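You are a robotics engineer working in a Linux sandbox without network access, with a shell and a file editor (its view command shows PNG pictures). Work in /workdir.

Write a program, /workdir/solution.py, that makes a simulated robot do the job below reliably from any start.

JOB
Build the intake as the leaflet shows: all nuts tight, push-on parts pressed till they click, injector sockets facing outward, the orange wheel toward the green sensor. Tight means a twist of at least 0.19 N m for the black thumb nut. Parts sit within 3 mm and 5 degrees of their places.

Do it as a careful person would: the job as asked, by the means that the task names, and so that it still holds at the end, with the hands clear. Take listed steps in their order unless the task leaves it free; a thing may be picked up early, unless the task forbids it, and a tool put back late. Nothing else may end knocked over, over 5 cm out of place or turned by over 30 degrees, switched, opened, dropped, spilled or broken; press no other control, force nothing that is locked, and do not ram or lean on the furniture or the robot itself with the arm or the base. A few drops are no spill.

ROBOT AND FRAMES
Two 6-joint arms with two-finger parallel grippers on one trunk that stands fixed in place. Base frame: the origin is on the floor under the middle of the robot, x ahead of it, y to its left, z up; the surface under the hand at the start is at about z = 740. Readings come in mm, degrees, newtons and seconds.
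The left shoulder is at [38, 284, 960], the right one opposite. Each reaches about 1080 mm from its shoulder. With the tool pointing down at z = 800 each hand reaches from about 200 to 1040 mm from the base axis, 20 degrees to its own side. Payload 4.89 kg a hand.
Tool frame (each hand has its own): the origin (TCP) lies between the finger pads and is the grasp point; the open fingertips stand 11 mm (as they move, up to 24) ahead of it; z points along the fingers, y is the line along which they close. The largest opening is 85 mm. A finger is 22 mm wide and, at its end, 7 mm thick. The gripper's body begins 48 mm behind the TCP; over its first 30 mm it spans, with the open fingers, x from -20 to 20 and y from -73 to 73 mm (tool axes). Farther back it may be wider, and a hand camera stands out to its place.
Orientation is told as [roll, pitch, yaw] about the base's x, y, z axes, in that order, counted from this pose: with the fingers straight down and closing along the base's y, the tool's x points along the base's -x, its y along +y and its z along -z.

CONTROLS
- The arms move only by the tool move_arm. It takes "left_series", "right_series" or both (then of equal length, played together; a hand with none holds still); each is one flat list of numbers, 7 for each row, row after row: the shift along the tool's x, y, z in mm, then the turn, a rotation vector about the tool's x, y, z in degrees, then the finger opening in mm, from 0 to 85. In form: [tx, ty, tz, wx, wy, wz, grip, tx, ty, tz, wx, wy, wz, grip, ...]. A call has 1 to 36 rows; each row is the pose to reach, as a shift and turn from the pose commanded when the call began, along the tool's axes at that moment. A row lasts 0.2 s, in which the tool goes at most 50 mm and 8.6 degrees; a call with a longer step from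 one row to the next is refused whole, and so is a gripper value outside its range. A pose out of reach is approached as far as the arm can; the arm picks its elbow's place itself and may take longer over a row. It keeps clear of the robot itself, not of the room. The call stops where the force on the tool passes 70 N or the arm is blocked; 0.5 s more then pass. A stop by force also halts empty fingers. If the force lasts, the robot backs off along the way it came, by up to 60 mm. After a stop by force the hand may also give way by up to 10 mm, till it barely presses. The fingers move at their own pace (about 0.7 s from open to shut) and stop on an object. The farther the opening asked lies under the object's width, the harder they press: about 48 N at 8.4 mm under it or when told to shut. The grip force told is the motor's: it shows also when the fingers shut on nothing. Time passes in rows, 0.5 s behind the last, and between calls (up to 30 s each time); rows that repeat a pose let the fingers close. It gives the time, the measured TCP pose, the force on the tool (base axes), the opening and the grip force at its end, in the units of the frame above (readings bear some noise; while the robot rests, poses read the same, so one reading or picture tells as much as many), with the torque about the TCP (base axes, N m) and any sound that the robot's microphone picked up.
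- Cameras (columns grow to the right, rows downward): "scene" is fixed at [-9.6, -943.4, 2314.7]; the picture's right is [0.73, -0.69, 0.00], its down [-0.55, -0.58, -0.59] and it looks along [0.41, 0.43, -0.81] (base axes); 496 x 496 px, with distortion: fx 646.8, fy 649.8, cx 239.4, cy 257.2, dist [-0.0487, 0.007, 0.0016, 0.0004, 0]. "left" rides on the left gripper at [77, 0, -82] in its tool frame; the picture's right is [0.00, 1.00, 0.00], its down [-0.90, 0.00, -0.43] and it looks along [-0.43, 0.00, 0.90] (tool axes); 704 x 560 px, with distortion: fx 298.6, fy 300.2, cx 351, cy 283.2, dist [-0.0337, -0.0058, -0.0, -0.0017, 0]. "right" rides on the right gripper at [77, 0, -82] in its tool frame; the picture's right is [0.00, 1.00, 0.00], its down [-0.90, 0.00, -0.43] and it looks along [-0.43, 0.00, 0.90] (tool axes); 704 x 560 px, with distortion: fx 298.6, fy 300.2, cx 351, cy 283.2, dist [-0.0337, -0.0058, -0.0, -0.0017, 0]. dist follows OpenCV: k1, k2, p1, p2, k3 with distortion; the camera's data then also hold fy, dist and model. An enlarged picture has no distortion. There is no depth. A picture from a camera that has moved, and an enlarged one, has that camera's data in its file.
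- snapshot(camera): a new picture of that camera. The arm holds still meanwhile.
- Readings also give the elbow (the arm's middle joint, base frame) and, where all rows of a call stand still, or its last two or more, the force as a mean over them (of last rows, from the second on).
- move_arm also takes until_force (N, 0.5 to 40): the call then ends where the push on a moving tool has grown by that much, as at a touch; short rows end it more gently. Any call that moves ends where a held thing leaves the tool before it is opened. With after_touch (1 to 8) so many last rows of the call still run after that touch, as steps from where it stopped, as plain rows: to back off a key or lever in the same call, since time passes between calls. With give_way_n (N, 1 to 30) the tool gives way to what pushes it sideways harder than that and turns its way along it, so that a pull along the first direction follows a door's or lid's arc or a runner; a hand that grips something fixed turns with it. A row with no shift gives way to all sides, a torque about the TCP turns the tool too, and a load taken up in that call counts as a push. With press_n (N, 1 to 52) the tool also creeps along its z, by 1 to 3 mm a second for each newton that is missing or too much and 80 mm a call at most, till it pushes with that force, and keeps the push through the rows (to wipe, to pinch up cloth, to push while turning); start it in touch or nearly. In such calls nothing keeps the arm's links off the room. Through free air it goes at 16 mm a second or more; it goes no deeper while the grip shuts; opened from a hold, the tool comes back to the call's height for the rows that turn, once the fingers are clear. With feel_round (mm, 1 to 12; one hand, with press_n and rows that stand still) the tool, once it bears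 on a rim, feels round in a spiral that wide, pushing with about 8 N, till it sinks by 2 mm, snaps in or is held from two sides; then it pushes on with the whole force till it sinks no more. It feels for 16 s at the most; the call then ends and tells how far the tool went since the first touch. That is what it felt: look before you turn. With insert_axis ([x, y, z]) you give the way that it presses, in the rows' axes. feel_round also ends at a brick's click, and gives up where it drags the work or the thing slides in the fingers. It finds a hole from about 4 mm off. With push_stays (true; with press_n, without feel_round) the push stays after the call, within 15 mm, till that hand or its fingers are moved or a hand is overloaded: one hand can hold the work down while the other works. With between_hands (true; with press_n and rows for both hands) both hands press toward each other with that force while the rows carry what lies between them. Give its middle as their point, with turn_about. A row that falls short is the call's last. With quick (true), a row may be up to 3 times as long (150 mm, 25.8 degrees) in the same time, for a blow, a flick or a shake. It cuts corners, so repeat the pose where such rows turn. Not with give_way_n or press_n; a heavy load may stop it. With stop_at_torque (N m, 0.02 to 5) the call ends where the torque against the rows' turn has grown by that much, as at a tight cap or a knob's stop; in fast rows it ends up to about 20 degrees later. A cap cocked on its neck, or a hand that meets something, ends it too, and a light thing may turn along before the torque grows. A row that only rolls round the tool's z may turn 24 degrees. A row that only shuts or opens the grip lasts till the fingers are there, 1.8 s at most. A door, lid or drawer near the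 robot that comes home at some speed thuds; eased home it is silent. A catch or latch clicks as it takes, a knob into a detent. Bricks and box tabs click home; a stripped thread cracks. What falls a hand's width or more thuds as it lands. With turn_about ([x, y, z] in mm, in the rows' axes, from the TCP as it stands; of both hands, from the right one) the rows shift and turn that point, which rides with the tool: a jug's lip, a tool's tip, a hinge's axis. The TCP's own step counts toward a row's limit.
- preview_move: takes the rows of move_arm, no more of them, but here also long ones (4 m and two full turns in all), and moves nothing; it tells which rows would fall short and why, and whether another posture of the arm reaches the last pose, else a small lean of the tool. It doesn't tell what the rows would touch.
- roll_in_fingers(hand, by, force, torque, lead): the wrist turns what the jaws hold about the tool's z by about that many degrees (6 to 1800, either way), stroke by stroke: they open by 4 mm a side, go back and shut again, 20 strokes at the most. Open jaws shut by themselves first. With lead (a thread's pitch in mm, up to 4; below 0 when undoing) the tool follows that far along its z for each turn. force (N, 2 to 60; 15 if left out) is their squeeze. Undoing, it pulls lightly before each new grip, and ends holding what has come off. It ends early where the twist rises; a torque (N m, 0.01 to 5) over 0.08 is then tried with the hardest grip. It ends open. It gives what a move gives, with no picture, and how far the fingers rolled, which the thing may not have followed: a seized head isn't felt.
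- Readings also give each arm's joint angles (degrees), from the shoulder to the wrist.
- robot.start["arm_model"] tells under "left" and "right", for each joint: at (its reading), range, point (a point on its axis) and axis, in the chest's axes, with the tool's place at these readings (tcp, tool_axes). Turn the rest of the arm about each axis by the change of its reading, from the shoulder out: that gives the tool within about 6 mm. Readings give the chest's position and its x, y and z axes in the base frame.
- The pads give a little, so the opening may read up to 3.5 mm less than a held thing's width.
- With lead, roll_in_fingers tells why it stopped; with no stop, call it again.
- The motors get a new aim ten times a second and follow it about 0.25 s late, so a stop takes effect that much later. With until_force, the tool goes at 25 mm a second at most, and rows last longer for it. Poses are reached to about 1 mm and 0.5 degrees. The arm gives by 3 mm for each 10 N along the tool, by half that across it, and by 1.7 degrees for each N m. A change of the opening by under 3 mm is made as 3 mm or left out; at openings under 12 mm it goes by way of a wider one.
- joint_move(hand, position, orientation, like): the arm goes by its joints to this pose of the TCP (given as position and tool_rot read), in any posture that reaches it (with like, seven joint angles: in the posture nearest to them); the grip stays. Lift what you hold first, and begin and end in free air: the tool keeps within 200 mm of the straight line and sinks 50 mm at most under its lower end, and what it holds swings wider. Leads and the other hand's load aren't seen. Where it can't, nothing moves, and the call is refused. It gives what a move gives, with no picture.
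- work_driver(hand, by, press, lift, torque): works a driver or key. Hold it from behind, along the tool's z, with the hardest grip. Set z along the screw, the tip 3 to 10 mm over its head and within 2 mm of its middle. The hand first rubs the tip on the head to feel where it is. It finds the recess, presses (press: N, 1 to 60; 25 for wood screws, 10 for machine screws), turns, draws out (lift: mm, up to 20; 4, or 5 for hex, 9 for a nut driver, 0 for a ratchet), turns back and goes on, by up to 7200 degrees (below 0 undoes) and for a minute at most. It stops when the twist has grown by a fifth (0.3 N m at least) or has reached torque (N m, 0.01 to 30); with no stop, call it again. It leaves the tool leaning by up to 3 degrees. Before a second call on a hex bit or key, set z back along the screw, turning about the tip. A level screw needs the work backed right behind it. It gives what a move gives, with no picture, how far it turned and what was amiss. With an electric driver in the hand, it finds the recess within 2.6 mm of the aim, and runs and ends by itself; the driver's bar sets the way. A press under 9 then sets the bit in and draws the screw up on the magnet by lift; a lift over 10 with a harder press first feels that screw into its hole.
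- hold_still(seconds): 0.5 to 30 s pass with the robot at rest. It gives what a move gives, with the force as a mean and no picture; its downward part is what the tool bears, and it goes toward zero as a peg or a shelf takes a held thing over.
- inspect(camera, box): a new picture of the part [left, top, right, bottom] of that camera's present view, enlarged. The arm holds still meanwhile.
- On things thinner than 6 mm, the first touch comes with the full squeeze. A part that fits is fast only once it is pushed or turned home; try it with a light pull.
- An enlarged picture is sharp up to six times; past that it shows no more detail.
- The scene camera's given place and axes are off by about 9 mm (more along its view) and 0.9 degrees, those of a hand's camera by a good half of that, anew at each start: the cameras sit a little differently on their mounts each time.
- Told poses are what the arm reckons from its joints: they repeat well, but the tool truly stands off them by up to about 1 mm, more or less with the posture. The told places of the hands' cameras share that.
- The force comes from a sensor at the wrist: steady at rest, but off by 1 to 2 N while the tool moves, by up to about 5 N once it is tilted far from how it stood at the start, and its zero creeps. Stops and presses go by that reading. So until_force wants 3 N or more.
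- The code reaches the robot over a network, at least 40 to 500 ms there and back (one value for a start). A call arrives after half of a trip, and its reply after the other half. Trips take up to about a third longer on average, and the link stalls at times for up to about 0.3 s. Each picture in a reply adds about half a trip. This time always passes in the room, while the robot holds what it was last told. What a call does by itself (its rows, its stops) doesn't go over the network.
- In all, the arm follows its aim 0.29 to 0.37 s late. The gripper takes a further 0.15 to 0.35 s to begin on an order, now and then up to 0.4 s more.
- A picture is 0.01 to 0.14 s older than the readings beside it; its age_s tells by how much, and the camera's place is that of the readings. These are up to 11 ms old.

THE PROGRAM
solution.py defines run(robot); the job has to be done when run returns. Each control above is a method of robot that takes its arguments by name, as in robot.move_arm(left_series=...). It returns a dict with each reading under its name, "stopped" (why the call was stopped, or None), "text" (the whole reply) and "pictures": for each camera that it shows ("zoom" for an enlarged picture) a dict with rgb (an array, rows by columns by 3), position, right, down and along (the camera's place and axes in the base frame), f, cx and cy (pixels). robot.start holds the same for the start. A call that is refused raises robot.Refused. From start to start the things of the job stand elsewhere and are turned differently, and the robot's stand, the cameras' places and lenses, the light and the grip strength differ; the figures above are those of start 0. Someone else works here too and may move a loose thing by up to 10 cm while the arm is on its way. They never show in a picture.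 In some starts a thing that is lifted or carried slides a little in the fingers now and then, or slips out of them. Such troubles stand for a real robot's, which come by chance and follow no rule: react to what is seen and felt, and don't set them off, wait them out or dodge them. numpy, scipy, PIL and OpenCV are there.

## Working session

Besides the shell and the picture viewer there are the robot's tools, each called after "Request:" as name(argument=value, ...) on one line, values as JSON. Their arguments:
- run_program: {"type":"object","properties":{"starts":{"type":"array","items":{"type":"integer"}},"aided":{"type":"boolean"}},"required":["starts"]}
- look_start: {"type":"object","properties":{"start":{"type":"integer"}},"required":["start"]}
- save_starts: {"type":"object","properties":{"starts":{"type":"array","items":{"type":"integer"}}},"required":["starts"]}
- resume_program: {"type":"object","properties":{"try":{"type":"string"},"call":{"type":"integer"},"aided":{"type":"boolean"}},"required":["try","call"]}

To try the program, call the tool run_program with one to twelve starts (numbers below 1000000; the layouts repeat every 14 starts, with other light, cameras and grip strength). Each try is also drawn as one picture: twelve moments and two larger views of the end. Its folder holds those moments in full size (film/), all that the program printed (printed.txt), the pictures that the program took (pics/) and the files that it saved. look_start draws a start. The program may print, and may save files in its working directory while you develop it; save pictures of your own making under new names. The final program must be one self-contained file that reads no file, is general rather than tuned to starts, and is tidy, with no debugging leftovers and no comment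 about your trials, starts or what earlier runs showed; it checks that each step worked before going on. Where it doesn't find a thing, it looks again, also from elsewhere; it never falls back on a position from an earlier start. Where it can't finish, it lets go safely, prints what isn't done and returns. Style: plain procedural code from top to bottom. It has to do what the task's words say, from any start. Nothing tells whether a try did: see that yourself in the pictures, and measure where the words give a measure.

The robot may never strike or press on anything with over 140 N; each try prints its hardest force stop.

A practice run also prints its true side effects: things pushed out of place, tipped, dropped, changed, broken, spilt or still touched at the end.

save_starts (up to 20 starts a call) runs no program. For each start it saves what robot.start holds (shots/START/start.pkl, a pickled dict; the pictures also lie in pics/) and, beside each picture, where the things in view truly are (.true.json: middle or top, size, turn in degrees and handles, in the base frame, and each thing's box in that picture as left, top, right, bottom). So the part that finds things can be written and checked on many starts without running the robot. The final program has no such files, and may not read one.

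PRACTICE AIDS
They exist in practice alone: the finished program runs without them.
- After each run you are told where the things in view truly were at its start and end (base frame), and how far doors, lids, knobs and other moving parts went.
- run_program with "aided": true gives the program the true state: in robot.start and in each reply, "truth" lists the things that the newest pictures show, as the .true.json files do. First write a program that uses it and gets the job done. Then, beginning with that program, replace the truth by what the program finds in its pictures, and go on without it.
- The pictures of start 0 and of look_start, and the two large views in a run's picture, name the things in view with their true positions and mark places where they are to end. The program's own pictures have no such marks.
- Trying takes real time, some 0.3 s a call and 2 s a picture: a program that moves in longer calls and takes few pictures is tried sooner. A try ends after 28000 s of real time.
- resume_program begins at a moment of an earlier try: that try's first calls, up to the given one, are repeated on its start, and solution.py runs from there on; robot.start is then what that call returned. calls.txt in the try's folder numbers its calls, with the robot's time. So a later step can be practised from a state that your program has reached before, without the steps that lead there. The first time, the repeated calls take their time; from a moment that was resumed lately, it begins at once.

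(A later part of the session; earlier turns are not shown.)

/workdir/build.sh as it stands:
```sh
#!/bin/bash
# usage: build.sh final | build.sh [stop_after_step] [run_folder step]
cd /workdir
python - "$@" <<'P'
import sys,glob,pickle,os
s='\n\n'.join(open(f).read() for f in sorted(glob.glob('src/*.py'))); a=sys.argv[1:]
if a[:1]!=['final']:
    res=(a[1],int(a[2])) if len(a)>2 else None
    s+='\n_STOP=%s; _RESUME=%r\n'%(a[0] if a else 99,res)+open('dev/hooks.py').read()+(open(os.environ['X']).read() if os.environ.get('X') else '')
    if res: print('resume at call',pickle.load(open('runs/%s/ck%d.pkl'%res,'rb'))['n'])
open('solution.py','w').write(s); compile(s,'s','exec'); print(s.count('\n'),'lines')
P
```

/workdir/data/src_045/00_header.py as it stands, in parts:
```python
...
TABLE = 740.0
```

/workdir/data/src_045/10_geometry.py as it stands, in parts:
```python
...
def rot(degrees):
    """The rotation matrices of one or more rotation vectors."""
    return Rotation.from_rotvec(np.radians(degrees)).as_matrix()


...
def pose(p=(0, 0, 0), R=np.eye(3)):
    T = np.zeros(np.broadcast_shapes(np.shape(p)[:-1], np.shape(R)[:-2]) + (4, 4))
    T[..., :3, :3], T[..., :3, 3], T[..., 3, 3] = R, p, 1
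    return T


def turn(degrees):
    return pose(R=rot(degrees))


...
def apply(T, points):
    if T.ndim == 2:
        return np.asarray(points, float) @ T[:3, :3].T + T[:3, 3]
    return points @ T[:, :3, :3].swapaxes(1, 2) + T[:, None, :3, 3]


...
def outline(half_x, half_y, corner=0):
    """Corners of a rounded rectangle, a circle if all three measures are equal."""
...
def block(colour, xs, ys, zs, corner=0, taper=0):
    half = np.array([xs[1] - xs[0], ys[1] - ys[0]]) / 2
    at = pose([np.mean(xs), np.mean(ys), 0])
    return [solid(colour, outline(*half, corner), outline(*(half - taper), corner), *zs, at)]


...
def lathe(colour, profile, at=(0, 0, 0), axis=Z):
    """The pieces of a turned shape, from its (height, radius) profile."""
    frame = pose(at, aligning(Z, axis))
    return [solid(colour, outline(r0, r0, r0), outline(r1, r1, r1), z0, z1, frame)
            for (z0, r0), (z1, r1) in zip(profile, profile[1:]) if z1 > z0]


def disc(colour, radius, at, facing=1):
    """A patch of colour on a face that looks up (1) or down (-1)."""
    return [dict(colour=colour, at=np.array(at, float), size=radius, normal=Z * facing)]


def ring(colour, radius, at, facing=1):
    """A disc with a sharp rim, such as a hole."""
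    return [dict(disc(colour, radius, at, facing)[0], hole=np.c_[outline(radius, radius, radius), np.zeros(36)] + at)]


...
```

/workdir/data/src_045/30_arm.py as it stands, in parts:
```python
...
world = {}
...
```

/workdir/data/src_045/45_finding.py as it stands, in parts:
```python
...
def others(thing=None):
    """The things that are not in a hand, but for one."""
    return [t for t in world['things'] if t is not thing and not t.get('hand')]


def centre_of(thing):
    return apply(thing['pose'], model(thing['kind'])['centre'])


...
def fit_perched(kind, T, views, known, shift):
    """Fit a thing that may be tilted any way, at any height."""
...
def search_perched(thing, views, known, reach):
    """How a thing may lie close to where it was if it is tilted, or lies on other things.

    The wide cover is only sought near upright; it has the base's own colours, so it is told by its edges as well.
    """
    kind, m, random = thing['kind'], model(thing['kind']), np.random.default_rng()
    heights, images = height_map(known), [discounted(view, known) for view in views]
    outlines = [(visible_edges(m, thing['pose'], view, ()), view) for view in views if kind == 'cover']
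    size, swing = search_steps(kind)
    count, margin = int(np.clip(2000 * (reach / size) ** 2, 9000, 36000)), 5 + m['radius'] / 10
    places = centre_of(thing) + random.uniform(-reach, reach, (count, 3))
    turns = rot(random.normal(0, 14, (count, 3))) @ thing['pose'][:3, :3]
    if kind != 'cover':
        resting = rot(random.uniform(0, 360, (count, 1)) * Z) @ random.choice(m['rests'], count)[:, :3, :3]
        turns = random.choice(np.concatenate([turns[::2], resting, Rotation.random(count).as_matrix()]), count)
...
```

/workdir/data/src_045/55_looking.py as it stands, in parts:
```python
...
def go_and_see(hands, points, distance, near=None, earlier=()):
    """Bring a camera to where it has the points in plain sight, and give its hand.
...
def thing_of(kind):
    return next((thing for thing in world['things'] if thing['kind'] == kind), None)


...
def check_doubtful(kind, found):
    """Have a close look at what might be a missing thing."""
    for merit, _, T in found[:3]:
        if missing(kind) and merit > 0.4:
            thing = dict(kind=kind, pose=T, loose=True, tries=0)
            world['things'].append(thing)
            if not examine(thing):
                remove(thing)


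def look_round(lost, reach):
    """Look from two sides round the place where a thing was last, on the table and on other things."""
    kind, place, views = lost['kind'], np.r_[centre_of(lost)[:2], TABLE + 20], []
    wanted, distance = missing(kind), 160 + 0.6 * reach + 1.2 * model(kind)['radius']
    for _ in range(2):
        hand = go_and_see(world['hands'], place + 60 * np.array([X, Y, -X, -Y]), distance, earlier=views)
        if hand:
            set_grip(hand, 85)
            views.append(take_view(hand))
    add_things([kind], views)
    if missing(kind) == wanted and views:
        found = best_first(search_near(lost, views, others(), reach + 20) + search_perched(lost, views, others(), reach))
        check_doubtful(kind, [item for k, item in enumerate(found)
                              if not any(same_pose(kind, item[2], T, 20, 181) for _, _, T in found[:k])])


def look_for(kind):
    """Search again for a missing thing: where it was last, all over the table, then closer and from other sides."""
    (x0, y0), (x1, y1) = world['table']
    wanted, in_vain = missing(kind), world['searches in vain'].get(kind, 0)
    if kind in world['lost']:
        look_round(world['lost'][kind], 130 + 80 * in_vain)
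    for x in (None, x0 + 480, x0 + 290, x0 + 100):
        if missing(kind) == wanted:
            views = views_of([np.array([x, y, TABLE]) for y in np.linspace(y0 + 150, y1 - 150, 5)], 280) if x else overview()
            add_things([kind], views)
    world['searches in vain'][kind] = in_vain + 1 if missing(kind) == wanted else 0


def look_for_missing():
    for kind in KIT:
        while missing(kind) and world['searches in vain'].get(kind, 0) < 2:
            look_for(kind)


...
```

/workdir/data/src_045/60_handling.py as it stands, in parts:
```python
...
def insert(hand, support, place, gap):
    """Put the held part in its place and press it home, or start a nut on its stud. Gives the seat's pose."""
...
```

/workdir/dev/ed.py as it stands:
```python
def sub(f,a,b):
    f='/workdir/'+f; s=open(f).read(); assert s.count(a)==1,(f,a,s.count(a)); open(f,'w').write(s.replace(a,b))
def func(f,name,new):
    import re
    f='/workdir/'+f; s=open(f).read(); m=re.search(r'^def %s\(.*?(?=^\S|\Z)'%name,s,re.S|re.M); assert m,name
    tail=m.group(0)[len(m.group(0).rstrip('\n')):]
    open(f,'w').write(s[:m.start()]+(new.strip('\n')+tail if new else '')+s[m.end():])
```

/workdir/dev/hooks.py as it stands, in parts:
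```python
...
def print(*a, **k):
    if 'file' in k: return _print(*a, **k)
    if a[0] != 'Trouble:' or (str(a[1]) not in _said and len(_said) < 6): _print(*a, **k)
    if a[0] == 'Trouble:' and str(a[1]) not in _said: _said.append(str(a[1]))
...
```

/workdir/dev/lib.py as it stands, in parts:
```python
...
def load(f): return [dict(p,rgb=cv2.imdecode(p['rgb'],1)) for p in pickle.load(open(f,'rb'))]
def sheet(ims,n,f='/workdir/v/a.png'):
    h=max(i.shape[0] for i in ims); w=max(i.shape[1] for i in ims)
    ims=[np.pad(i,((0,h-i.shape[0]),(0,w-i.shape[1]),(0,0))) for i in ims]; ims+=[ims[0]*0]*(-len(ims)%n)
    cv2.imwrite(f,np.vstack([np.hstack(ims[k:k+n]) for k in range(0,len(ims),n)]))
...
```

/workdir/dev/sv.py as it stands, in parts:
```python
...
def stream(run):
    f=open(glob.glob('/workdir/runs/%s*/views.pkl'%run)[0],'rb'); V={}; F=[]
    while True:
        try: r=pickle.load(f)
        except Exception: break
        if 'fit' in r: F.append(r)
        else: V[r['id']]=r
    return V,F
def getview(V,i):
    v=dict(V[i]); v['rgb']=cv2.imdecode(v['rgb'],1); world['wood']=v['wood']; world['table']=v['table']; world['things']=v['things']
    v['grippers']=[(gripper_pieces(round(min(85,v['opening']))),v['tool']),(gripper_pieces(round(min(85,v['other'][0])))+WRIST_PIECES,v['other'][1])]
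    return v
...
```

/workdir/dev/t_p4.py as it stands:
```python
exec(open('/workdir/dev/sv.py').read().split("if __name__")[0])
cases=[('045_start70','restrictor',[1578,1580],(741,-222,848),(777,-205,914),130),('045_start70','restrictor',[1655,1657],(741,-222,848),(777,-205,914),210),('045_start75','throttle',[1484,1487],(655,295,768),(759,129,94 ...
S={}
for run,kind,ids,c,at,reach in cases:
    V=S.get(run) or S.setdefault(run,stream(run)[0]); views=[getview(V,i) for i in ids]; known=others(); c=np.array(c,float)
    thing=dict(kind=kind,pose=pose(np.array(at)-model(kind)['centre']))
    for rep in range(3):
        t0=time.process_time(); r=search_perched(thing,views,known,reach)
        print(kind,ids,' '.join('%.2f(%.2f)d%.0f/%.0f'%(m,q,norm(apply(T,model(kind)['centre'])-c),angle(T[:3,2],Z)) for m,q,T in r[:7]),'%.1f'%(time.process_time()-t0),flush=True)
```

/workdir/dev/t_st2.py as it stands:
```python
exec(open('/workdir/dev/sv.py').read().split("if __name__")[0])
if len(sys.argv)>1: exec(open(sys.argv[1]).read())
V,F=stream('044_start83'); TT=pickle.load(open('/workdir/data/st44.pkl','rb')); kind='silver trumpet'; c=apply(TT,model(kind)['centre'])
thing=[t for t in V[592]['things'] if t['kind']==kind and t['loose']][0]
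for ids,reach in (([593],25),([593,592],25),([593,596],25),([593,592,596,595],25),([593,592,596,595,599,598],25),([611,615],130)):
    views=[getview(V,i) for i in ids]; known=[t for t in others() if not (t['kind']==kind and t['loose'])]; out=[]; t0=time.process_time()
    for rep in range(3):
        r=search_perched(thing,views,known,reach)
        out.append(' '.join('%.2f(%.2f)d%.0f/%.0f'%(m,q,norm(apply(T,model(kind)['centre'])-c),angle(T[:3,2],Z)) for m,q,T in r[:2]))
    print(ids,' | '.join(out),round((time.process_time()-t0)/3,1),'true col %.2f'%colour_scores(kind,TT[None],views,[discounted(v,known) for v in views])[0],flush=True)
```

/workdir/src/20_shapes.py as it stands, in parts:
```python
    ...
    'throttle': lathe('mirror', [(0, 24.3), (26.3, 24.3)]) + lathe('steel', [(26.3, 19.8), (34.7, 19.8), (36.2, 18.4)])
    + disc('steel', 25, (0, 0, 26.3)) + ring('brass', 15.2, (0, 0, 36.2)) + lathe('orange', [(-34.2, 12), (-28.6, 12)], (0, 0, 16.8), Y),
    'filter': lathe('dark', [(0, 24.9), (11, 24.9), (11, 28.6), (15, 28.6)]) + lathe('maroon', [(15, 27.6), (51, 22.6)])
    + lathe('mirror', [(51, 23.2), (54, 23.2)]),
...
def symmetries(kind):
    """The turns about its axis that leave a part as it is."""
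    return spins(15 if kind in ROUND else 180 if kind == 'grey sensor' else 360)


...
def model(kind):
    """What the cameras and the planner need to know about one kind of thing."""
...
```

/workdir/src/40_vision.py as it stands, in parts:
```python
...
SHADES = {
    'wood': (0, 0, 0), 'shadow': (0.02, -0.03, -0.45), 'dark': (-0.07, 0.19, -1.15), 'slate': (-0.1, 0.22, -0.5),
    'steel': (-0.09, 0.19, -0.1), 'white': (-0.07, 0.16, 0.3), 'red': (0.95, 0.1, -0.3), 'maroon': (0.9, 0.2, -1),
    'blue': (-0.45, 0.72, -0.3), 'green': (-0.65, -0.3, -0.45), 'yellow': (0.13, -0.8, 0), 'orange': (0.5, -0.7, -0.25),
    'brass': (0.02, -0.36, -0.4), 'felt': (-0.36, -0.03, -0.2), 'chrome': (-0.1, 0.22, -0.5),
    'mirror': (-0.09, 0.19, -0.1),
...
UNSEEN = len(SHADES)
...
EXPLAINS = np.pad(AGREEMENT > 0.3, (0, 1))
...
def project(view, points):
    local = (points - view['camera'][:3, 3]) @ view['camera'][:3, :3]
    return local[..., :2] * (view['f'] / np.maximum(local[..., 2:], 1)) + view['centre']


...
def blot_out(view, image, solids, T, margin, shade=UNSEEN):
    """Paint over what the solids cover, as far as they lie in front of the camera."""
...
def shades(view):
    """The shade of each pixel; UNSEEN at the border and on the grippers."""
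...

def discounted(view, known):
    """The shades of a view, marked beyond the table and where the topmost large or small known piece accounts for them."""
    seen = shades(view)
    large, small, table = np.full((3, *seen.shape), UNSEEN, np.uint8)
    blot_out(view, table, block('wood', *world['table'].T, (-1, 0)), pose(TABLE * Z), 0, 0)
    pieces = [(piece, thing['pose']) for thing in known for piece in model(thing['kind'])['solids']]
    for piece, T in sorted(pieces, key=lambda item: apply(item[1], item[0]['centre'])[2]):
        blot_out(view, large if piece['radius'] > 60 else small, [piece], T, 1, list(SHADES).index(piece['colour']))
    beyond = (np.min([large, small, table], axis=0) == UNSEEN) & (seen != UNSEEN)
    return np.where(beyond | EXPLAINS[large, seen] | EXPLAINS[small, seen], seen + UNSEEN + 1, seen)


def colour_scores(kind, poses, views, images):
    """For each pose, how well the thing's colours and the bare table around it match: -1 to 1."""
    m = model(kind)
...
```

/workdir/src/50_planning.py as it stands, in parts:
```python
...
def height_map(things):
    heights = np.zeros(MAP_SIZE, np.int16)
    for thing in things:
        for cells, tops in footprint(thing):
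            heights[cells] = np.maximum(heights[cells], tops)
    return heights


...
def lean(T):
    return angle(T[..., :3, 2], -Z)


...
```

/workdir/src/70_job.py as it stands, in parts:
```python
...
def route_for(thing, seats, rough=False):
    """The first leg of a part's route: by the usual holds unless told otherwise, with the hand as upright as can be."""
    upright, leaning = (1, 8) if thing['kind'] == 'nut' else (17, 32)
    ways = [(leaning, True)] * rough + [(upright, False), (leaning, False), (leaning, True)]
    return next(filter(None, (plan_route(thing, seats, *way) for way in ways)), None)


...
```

```bash
cd /workdir && python - <<'P'
import sys; sys.path.insert(0,'dev')
from ed import *
func('src/40_vision.py','discounted','''def discounted(view, known):
    """The shades of a view, marked in the background and where the topmost large or small known piece accounts for them."""
    seen = shades(view)
    large, small, table = np.full((3, *seen.shape), UNSEEN, np.uint8)
    blot_out(view, table, block('wood', *world['table'].T, (-1, 0)), pose(TABLE * Z), 0, 0)
    pieces = [(piece, thing) for thing in known for piece in model(thing['kind'])['solids']]
    for piece, thing in sorted(pieces, key=lambda item: apply(item[1]['pose'], item[0]['centre'])[2]):
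        if thing['kind'] == 'leaflet':
            blot_out(view, table, [piece], thing['pose'], 1)
        else:
            blot_out(view, large if piece['radius'] > 60 else small, [piece], thing['pose'], 1, list(SHADES).index(piece['colour']))
    background = (np.min([large, small, table], axis=0) == UNSEEN) & (seen != UNSEEN)
    return np.where(background | EXPLAINS[large, seen] | EXPLAINS[small, seen], seen + UNSEEN + 1, seen)
''')
sub('src/45_finding.py',"heights, images = height_map(known), [discounted(view, known) for view in views]","heights, images = height_map(t for t in known if t['kind'] != 'leaflet'), [discounted(view, known) for view in views]")
P
python dev/t_p4.py
```

```text
restrictor [1578, 1580] 1.16(0.65)d1/64 0.66(0.31)d20/153 0.63(0.31)d9/107 0.58(0.31)d10/116 0.48(0.33)d89/93 0.41(0.23)d73/73 0.37(0.33)d98/94 6.9
restrictor [1578, 1580] 1.20(0.65)d1/64 0.75(0.33)d10/115 0.74(0.34)d7/102 0.63(0.34)d20/170 0.53(0.32)d105/153 0.50(0.31)d103/163 0.42(0.25)d95/142 6.3
restrictor [1578, 1580] 1.22(0.65)d1/64 0.83(0.38)d121/123 0.76(0.36)d109/124 0.71(0.36)d19/166 0.62(0.29)d4/103 0.55(0.29)d99/73 0.43(0.30)d93/87 5.8
restrictor [1655, 1657] 1.14(0.61)d1/64 0.69(0.33)d9/15 0.69(0.31)d13/91 0.68(0.31)d6/117 0.66(0.33)d5/93 0.65(0.32)d103/57 0.59(0.32)d8/80 6.6
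restrictor [1655, 1657] 1.19(0.62)d1/64 1.10(0.62)d1/64 0.74(0.34)d4/100 0.69(0.34)d8/112 0.68(0.35)d131/107 0.57(0.29)d20/112 0.51(0.33)d130/94 7.3
restrictor [1655, 1657] 1.14(0.62)d1/64 0.92(0.43)d4/69 0.74(0.35)d3/100 0.73(0.35)d7/99 0.61(0.34)d99/76 0.58(0.32)d8/112 0.52(0.30)d13/21 6.6
throttle [1484, 1487] 0.83(0.68)d316/87 0.65(0.45)d299/101 0.64(0.45)d283/101 0.55(0.33)d283/146 0.53(0.42)d288/103 0.46(0.33)d279/160 0.45(0.32)d272/158 5.6
throttle [1484, 1487] 0.77(0.57)d281/101 0.69(0.48)d308/101 0.67(0.43)d311/102 0.63(0.46)d282/101 0.59(0.36)d278/172 0.53(0.44)d279/101 0.42(0.30)d283/96 5.5
throttle [1484, 1487] 0.86(0.66)d0/179 0.85(0.72)d313/103 0.79(0.54)d293/101 0.68(0.79)d313/97 0.48(0.32)d275/173 0.43(0.35)d276/82 0.41(0.35)d266/167 6.0
```

```bash
cd /workdir && cat > dev/t_p5.py <<'P'
exec(open('/workdir/dev/sv.py').read().split("if __name__")[0])
V=stream('045_start75')[0]; views=[getview(V,i) for i in (1484,1487)]; known=others(); kind='throttle'
T=pose([655,295,750+36.2],rot(180*Y))
best=max((fit_perched(kind,T@turn(a*Z),views,known,2) for a in range(0,360,20)),key=lambda r:r[1]); T=best[0]; print(best[1],T)
v=views[1]; im=v['rgb'].copy(); im=cv2.resize(im,None,fx=4,fy=4,interpolation=cv2.INTER_CUBIC)
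for r in (24.3,21.5,20.3,15):
    p=project(v,apply(T,np.c_[outline(r,r,r),np.zeros(36)]))*4+1.5
    for q in p: cv2.circle(im,tuple(q.astype(int)),1,(0,255,0),-1)
sheet([im[:640,250:1050]],1)
P
python dev/t_p5.py
```

```text
0.6724213250268116 [[  1.     0.1   -0.02 652.79]
 [  0.1   -1.     0.01 298.77]
 [ -0.01  -0.02  -1.   785.96]
 [  0.     0.     0.     1.  ]]
```

View /workdir/v/a.png

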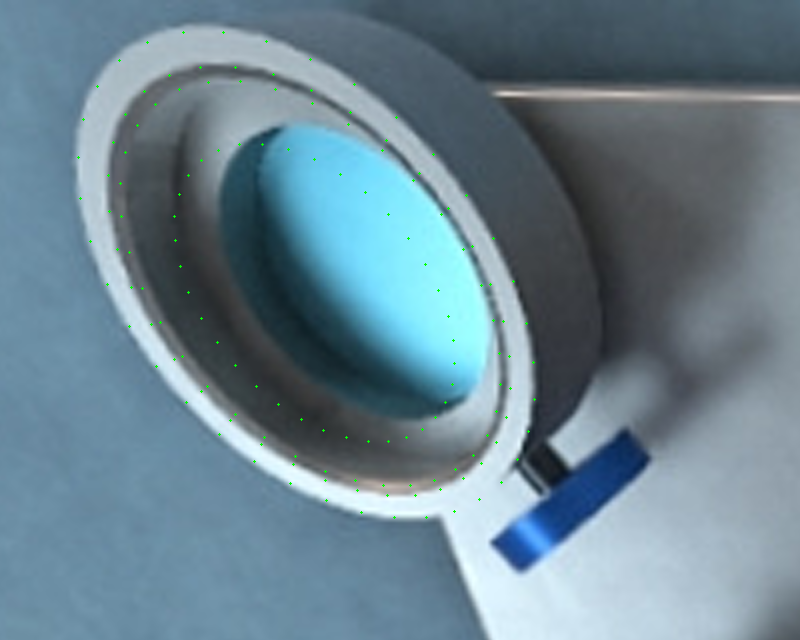

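```bash
cd /workdir && python - <<'P'
import sys; sys.path.insert(0,'dev')
from ed import *
sub('src/20_shapes.py','''    + disc('steel', 25, (0, 0, 26.3)) + ring('brass', 15.2, (0, 0, 36.2)) + lathe('orange', [(-34.2, 12), (-28.6, 12)], (0, 0, 16.8), Y),
''','''    + disc('steel', 25, (0, 0, 26.3)) + ring('brass', 15.2, (0, 0, 36.2)) + ring('steel', 20.7, (0, 0, 0), -1)
    + disc('brass', 14, (0, 0, 0), -1) + lathe('orange', [(-34.2, 12), (-28.6, 12)], (0, 0, 16.8), Y),
''')
sub('src/55_looking.py','''def look_round(lost, reach):
    """Look from two sides round the place where a thing was last, on the table and on other things."""''','''def look_round(lost, reach, sides):
    """Look from several sides round the place where a thing was last, on the table and on other things."""''')
sub('src/55_looking.py','''    for _ in range(2):
        hand = go_and_see(world['hands'], place + 60''','''    for _ in range(sides):
        hand = go_and_see(world['hands'], place + 60''')
sub('src/55_looking.py',"look_round(world['lost'][kind], 130 + 80 * in_vain)","look_round(world['lost'][kind], 130 + 60 * in_vain, 2 + in_vain)")
sub('src/55_looking.py',"get(kind, 0) < 2:","get(kind, 0) < 3:")
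sub('src/55_looking.py',"for merit, _, T in found[:3]:","for merit, _, T in found[:4]:")
P
python dev/t_p4.py | tail -3; python dev/t_st2.py | cut -c1-170
cat > dev/t_gs.py <<'P'
exec(open('/workdir/dev/sv.py').read().split("if __name__")[0])
R='/workdir/runs/045_start75/'; c=pickle.load(open(R+'ck14.pkl','rb')); V=stream('045_start75')[0]
for i in (1163,1192):
    v=getview(V,i); world.update(hands=c['hands']); world['bad spots']=[]
    thing=[t for t in world['things'] if t['kind']=='grey sensor'][0]; seats=thing_of('cover')['pose']@pose((0,82,45))@symmetries('grey sensor')
    t0=time.process_time(); leg=route_for(thing,seats); print(centre_of(thing),leg and (leg['last'],lean(leg['goal']),lean(leg['goal']@leg['hold']),leg['cost']),time.process_time()-t0)
P
python dev/t_gs.py
```

```text
throttle [1484, 1487] 1.05(0.62)d0/179 1.05(0.62)d0/179 1.03(0.74)d337/100 0.89(0.53)d3/179 0.89(0.53)d4/179 0.77(0.52)d302/68 0.56(0.43)d279/78 6.6
throttle [1484, 1487] 1.04(0.62)d0/179 1.04(0.61)d0/179 1.03(0.83)d318/116 0.90(0.53)d3/179 0.88(0.75)d321/67 0.86(0.50)d5/179 0.58(0.41)d277/84 7.4
throttle [1484, 1487] 1.05(0.63)d0/179 1.02(0.84)d332/114 1.01(0.55)d2/179 0.75(0.57)d9/179 0.73(0.54)d328/25 0.59(0.38)d12/143 0.56(0.42)d280/101 6.7
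[593] 1.22(0.66)d0/75 0.76(0.43)d72/84 | 0.78(0.41)d46/97 0.75(0.35)d13/64 | 0.84(0.44)d65/95 0.68(0.32)d7/60 4.5 true col 0.74
[593, 592] 1.24(0.60)d0/75 1.21(0.60)d1/75 | 1.23(0.60)d0/75 0.84(0.36)d8/77 | 1.20(0.59)d1/75 0.60(0.36)d8/73 7.3 true col 0.75
[593, 596] 1.24(0.64)d0/75 0.74(0.42)d76/95 | 1.30(0.64)d0/75 1.23(0.64)d0/75 | 1.25(0.64)d0/75 0.53(0.25)d13/98 7.6 true col 0.72
[593, 592, 596, 595] 1.24(0.61)d0/75 1.23(0.61)d0/75 | 1.30(0.62)d0/75 0.88(0.42)d5/77 | 1.26(0.61)d0/75 0.56(0.28)d32/80 10.1 true col 0.72
[593, 592, 596, 595, 599, 598] 1.24(0.59)d0/74 1.24(0.59)d0/74 | 1.28(0.60)d0/75 1.26(0.60)d0/74 | 1.25(0.60)d0/74 1.23(0.54)d1/73 11.7 true col 0.73
[611, 615] 0.86(0.52)d108/169 0.58(0.39)d96/10 | 0.70(0.41)d115/10 0.54(0.35)d89/169 | 0.75(0.42)d116/11 0.65(0.38)d115/13 6.4 true col 0.40
[735.85 181.32 858.14] (False, np.float64(90.00000000000001), np.float64(22.500000000000004), np.float64(5.837901516485351)) 1.8569094430000002
[ 728.7  -139.51  753.69] (False, np.float64(90.00000000000001), np.float64(15.000000000000018), np.float64(5.098956737580786)) 1.158069727
```

```bash
cd /workdir && awk '$1>=700 && $1<=860' runs/045_start70/log.txt | grep -v "^.\{12\} *\(search\|fit\) " | cut -c1-200 | head -110
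```

```text
 707 2240.0    PRESS 14.1/-0 5.8/-0 4.5/1 3.1/4 2.2/7 0.8/8 0.8/14 0.7/0 lat [-1.3 -0.7] [-6.8 -4. ]
 709 2243.8  is_seated silver trumpet[ 807. -267.  797.] [ 808.2 -266.   778.1]l180 right
 710 2243.8   -> True
 710 2243.8  === STEP 11 cover cpu 662
 710 2243.8  check_beneath cover[ 573. -170.  769.]
 710 2243.8   is_seated silver trumpet[808. -74. 796.] [808.4 -74.4 777.9]l180
 712 2249.3    -> True
 712 2249.3   is_seated blue trumpet[ 808. -138.  805.] [ 808.4 -138.5  777.8]l180
 718 2261.5    -> False
 718 2261.5   is_seated blue trumpet[ 808. -202.  805.] [ 808.5 -202.2  777.8]l180
 724 2274.0    -> False
 724 2274.0   is_seated silver trumpet[ 808. -266.  796.] [ 808.2 -266.   778.1]l180
 727 2281.4    -> True
 727 2281.4  route_for blue trumpet[ 808. -138.  805.] arr
 727 2281.4   -> leg[right w50 (6, 4, 0) last=True cost4.2]
 727 2281.4  route_for blue trumpet[ 808. -202.  805.] arr
 727 2281.4  examine blue trumpet[ 808. -138.  805.] leg[right w50 (6, 4, 0) last=True cost4.2]
 730 2287.3   search_perched blue trumpet[ 808. -138.  805.] (dict,dict) n21 25
 733 2298.7   search_perched blue trumpet[ 786. -118.  811.] (dict,dict,dict) n21 25
 736 2312.3   search_perched blue trumpet[ 786. -119.  812.] n5 n21 25
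 736 2312.3   -> True
 736 2312.3  route_for blue trumpet[ 786. -119.  812.] arr
 736 2312.3   -> leg[right w49 (4, 2.5, 1) last=False cost11.0]
 736 2312.3  come_over blue trumpet[ 786. -119.  812.] leg[right w49 (4, 2.5, 1) last=False cost11.0]
 739 2332.9  pick_up blue trumpet[ 786. -119.  812.] leg[right w49 (4, 2.5, 1) last=False cost11.0]
 739 2332.9   grasp right blue trumpet[ 786. -119.  812.] [ 772.1 -110.9  835. ]l27 49.38
 741 2337.9    grip 0 -> 43.2 force 53.0
 742 2340.1    grip 57.380291881534305 -> 57.2 force 0.0
 743 2341.5    TROUBLE the fingers missed the blue trumpet
 743 2341.5  === STEP 8 blue trumpet cpu 699
 743 2341.5  route_for blue trumpet[ 786. -119.  812.] arr
 743 2341.5   -> leg[right w50 (4, 2.5, 1) last=False cost11.4]
 743 2341.5  route_for blue trumpet[ 808. -202.  805.] arr
 743 2341.5   -> leg[right w50 (6, 4, 0) last=True cost4.2]
 744 2347.3  examine blue trumpet[ 808. -202.  805.] leg[right w50 (6, 4, 0) last=True cost4.2]
 747 2350.3   search_perched blue trumpet[ 808. -202.  805.] (dict,dict) n21 25
 750 2361.6   search_perched blue trumpet[ 821. -217.  802.] n4 n21 25
 750 2361.6   -> True
 750 2361.6  route_for blue trumpet[ 819. -217.  803.] arr
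 750 2361.6   -> leg[right w55 (6, 4, 0) last=False cost6.9]
 750 2361.6  come_over blue trumpet[ 819. -217.  803.] leg[right w55 (6, 4, 0) last=False cost6.9]
 753 2384.9  pick_up blue trumpet[ 821. -216.  803.] leg[right w55 (6, 4, 0) last=False cost6.9]
 753 2384.9   grasp right blue trumpet[ 821. -216.  803.] [ 823.5 -210.3  827.4]l26 55.24
 755 2389.7    grip 0 -> 54.8 force 54.3
 756 2391.3  put_down right [ 726.9 -460.   760.4]l95 6
 758 2396.9   look_at_held right
 764 2407.2  route_for blue trumpet[ 700. -460.  763.] arr
 764 2407.2   -> leg[right w50 (6, 4, 0) last=False cost8.1]
 765 2410.3  examine blue trumpet[ 700. -460.  763.] leg[right w50 (6, 4, 0) last=False cost8.1]
 769 2418.1   -> True
 769 2418.1  route_for blue trumpet[ 701. -451.  763.] arr
 769 2418.1   -> leg[right w50 (6, 4, 0) last=False cost8.0]
 769 2418.1  come_over blue trumpet[ 701. -451.  763.] leg[right w50 (6, 4, 0) last=False cost8.0]
 771 2422.9  pick_up blue trumpet[ 701. -451.  763.] leg[right w50 (6, 4, 0) last=False cost8.0]
 771 2422.9   grasp right blue trumpet[ 701. -451.  763.] [ 669.  -448.9  771.2]l47 50
 773 2427.5    grip 0 -> 49.6 force 54.4
 774 2429.1  put_down right [ 700. -460.  740.]l180 6
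 776 2434.7   look_at_held right
 782 2445.0  route_for blue trumpet[ 700. -460.  767.] arr
 782 2445.0   -> leg[right w50 (6, 4, 0) last=True cost3.8]
 783 2447.3  examine blue trumpet[ 700. -460.  767.] leg[right w50 (6, 4, 0) last=True cost3.8]
 786 2450.3   -> True
 786 2450.3  route_for blue trumpet[ 702. -459.  767.] arr
 786 2450.3   -> leg[right w50 (6, 4, 0) last=True cost3.8]
 786 2450.3  come_over blue trumpet[ 702. -459.  767.] leg[right w50 (6, 4, 0) last=True cost3.8]
 788 2454.2  pick_up blue trumpet[ 701. -459.  767.] leg[right w50 (6, 4, 0) last=True cost3.8]
 788 2454.2   grasp right blue trumpet[ 701. -459.  767.] [ 701.3 -459.3  801.7]l0 50
 790 2459.1    grip 0 -> 49.2 force 54.7
 791 2460.7  insert right base[ 774. -170.  786.] [ 0.  32.  38.5]l180 6
 791 2460.7   line_up right base[ 774. -170.  786.] [ 0.  32.  38.5]l180 True
 793 2468.2    look_at_held right
 796 2471.3    look_at_held right
 799 2473.9    look_at_held right
 801 2473.9   press right [ 812.7 -139.7  813.6]l17 14
 802 2476.1    REPLY move_arm {'stopped': 'stopped in row 3 (right hand): the force on the tool passed its limit at 77 N (the readings are from after the stop); the commanded pose is now the measured 
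 802 2476.1    TROUBLE the right arm did not get through: stopped in row 3 (right hand): the force on the tool passed its limit at 77 N (the readings are from after the stop); the commanded pose is no
 802 2476.1  lay_aside right
 802 2476.1   put_down right [740.  80. 740.]l180 5
 804 2481.2    look_at_held right
 810 2491.7  === STEP 8 blue trumpet cpu 732
 810 2491.7  route_for blue trumpet[ 786. -119.  812.] arr
 810 2491.7   -> leg[left w50 (4, 2.5, 1) last=False cost12.7]
 810 2491.7  route_for blue trumpet[740.  80. 767.] arr
 810 2491.7   -> leg[right w50 (6, 4, 0) last=True cost4.4]
 811 2497.5  examine blue trumpet[ 786. -119.  812.] leg[left w50 (4, 2.5, 1) last=False cost12.7]
 817 2511.6   search_perched blue trumpet[ 786. -119.  812.] (dict,dict) n21 25
 820 2523.3   search_perched blue trumpet[ 784. -109.  814.] n4 n21 25
 823 2539.8   search_perched blue trumpet[ 783. -108.  815.] n6 n21 25
 823 2539.8   -> True
 823 2539.8  route_for blue trumpet[ 783. -108.  815.] arr
 823 2539.8   -> leg[left w36 (4, 2.5, 1) last=False cost12.2]
 823 2539.8  come_over blue trumpet[ 783. -108.  815.] leg[left w36 (4, 2.5, 1) last=False cost12.2]
 826 2560.6  pick_up blue trumpet[ 782. -108.  815.] leg[left w36 (4, 2.5, 1) last=False cost12.2]
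 826 2560.6   grasp left blue trumpet[ 782. -108.  815.] [ 779.  -108.   835.9]l15 36.24
 828 2565.3    grip 0 -> 35.6 force 54.5
 829 2566.9  put_down left [920.  80. 740.]l180 6
 832 2574.9   look_at_held left
 838 2585.5  route_for blue trumpet[920.  80. 767.] arr
 838 2585.5   -> leg[left w50 (6, 4, 0) last=True cost6.9]
 839 2587.9  examine blue trumpet[920.  80. 767.] leg[left w50 (6, 4, 0) last=True cost6.9]
 842 2593.7   -> True
 842 2593.7  route_for blue trumpet[921.  80. 767.] arr
 842 2593.7   -> leg[left w50 (6, 4, 0) last=True cost6.9]
 842 2593.7  come_over blue trumpet[921.  80. 767.] leg[left w50 (6, 4, 0) last=True cost6.9]
 844 2597.4  pick_up blue trumpet[920.  79. 767.] leg[left w50 (6, 4, 0) last=True cost6.9]
 844 2597.4   grasp left blue trumpet[920.  79. 767.] [919.2  79.7 801.7]l8 50
 846 2602.2    grip 0 -> 49.6 force 54.4
 847 2603.9  insert left base[ 773. -170.  786.] [-0.  32.  38.5]l180 6
 847 2603.9   line_up left base[ 773. -170.  786.] [-0.  32.  38.5]l180 True
 848 2609.1    look_at_held left
```

```bash
cd /workdir && ./build.sh final && (python -m pyflakes solution.py 2>&1 | head); ./build.sh && rm -rf data/src_046 && cp -r src data/src_046 && df -h /workdir | tail -1
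```

```text
2170 lines
python3.13: No module named pyflakes
2294 lines
/dev/vda        252G  8.3G   73G  11% /
```

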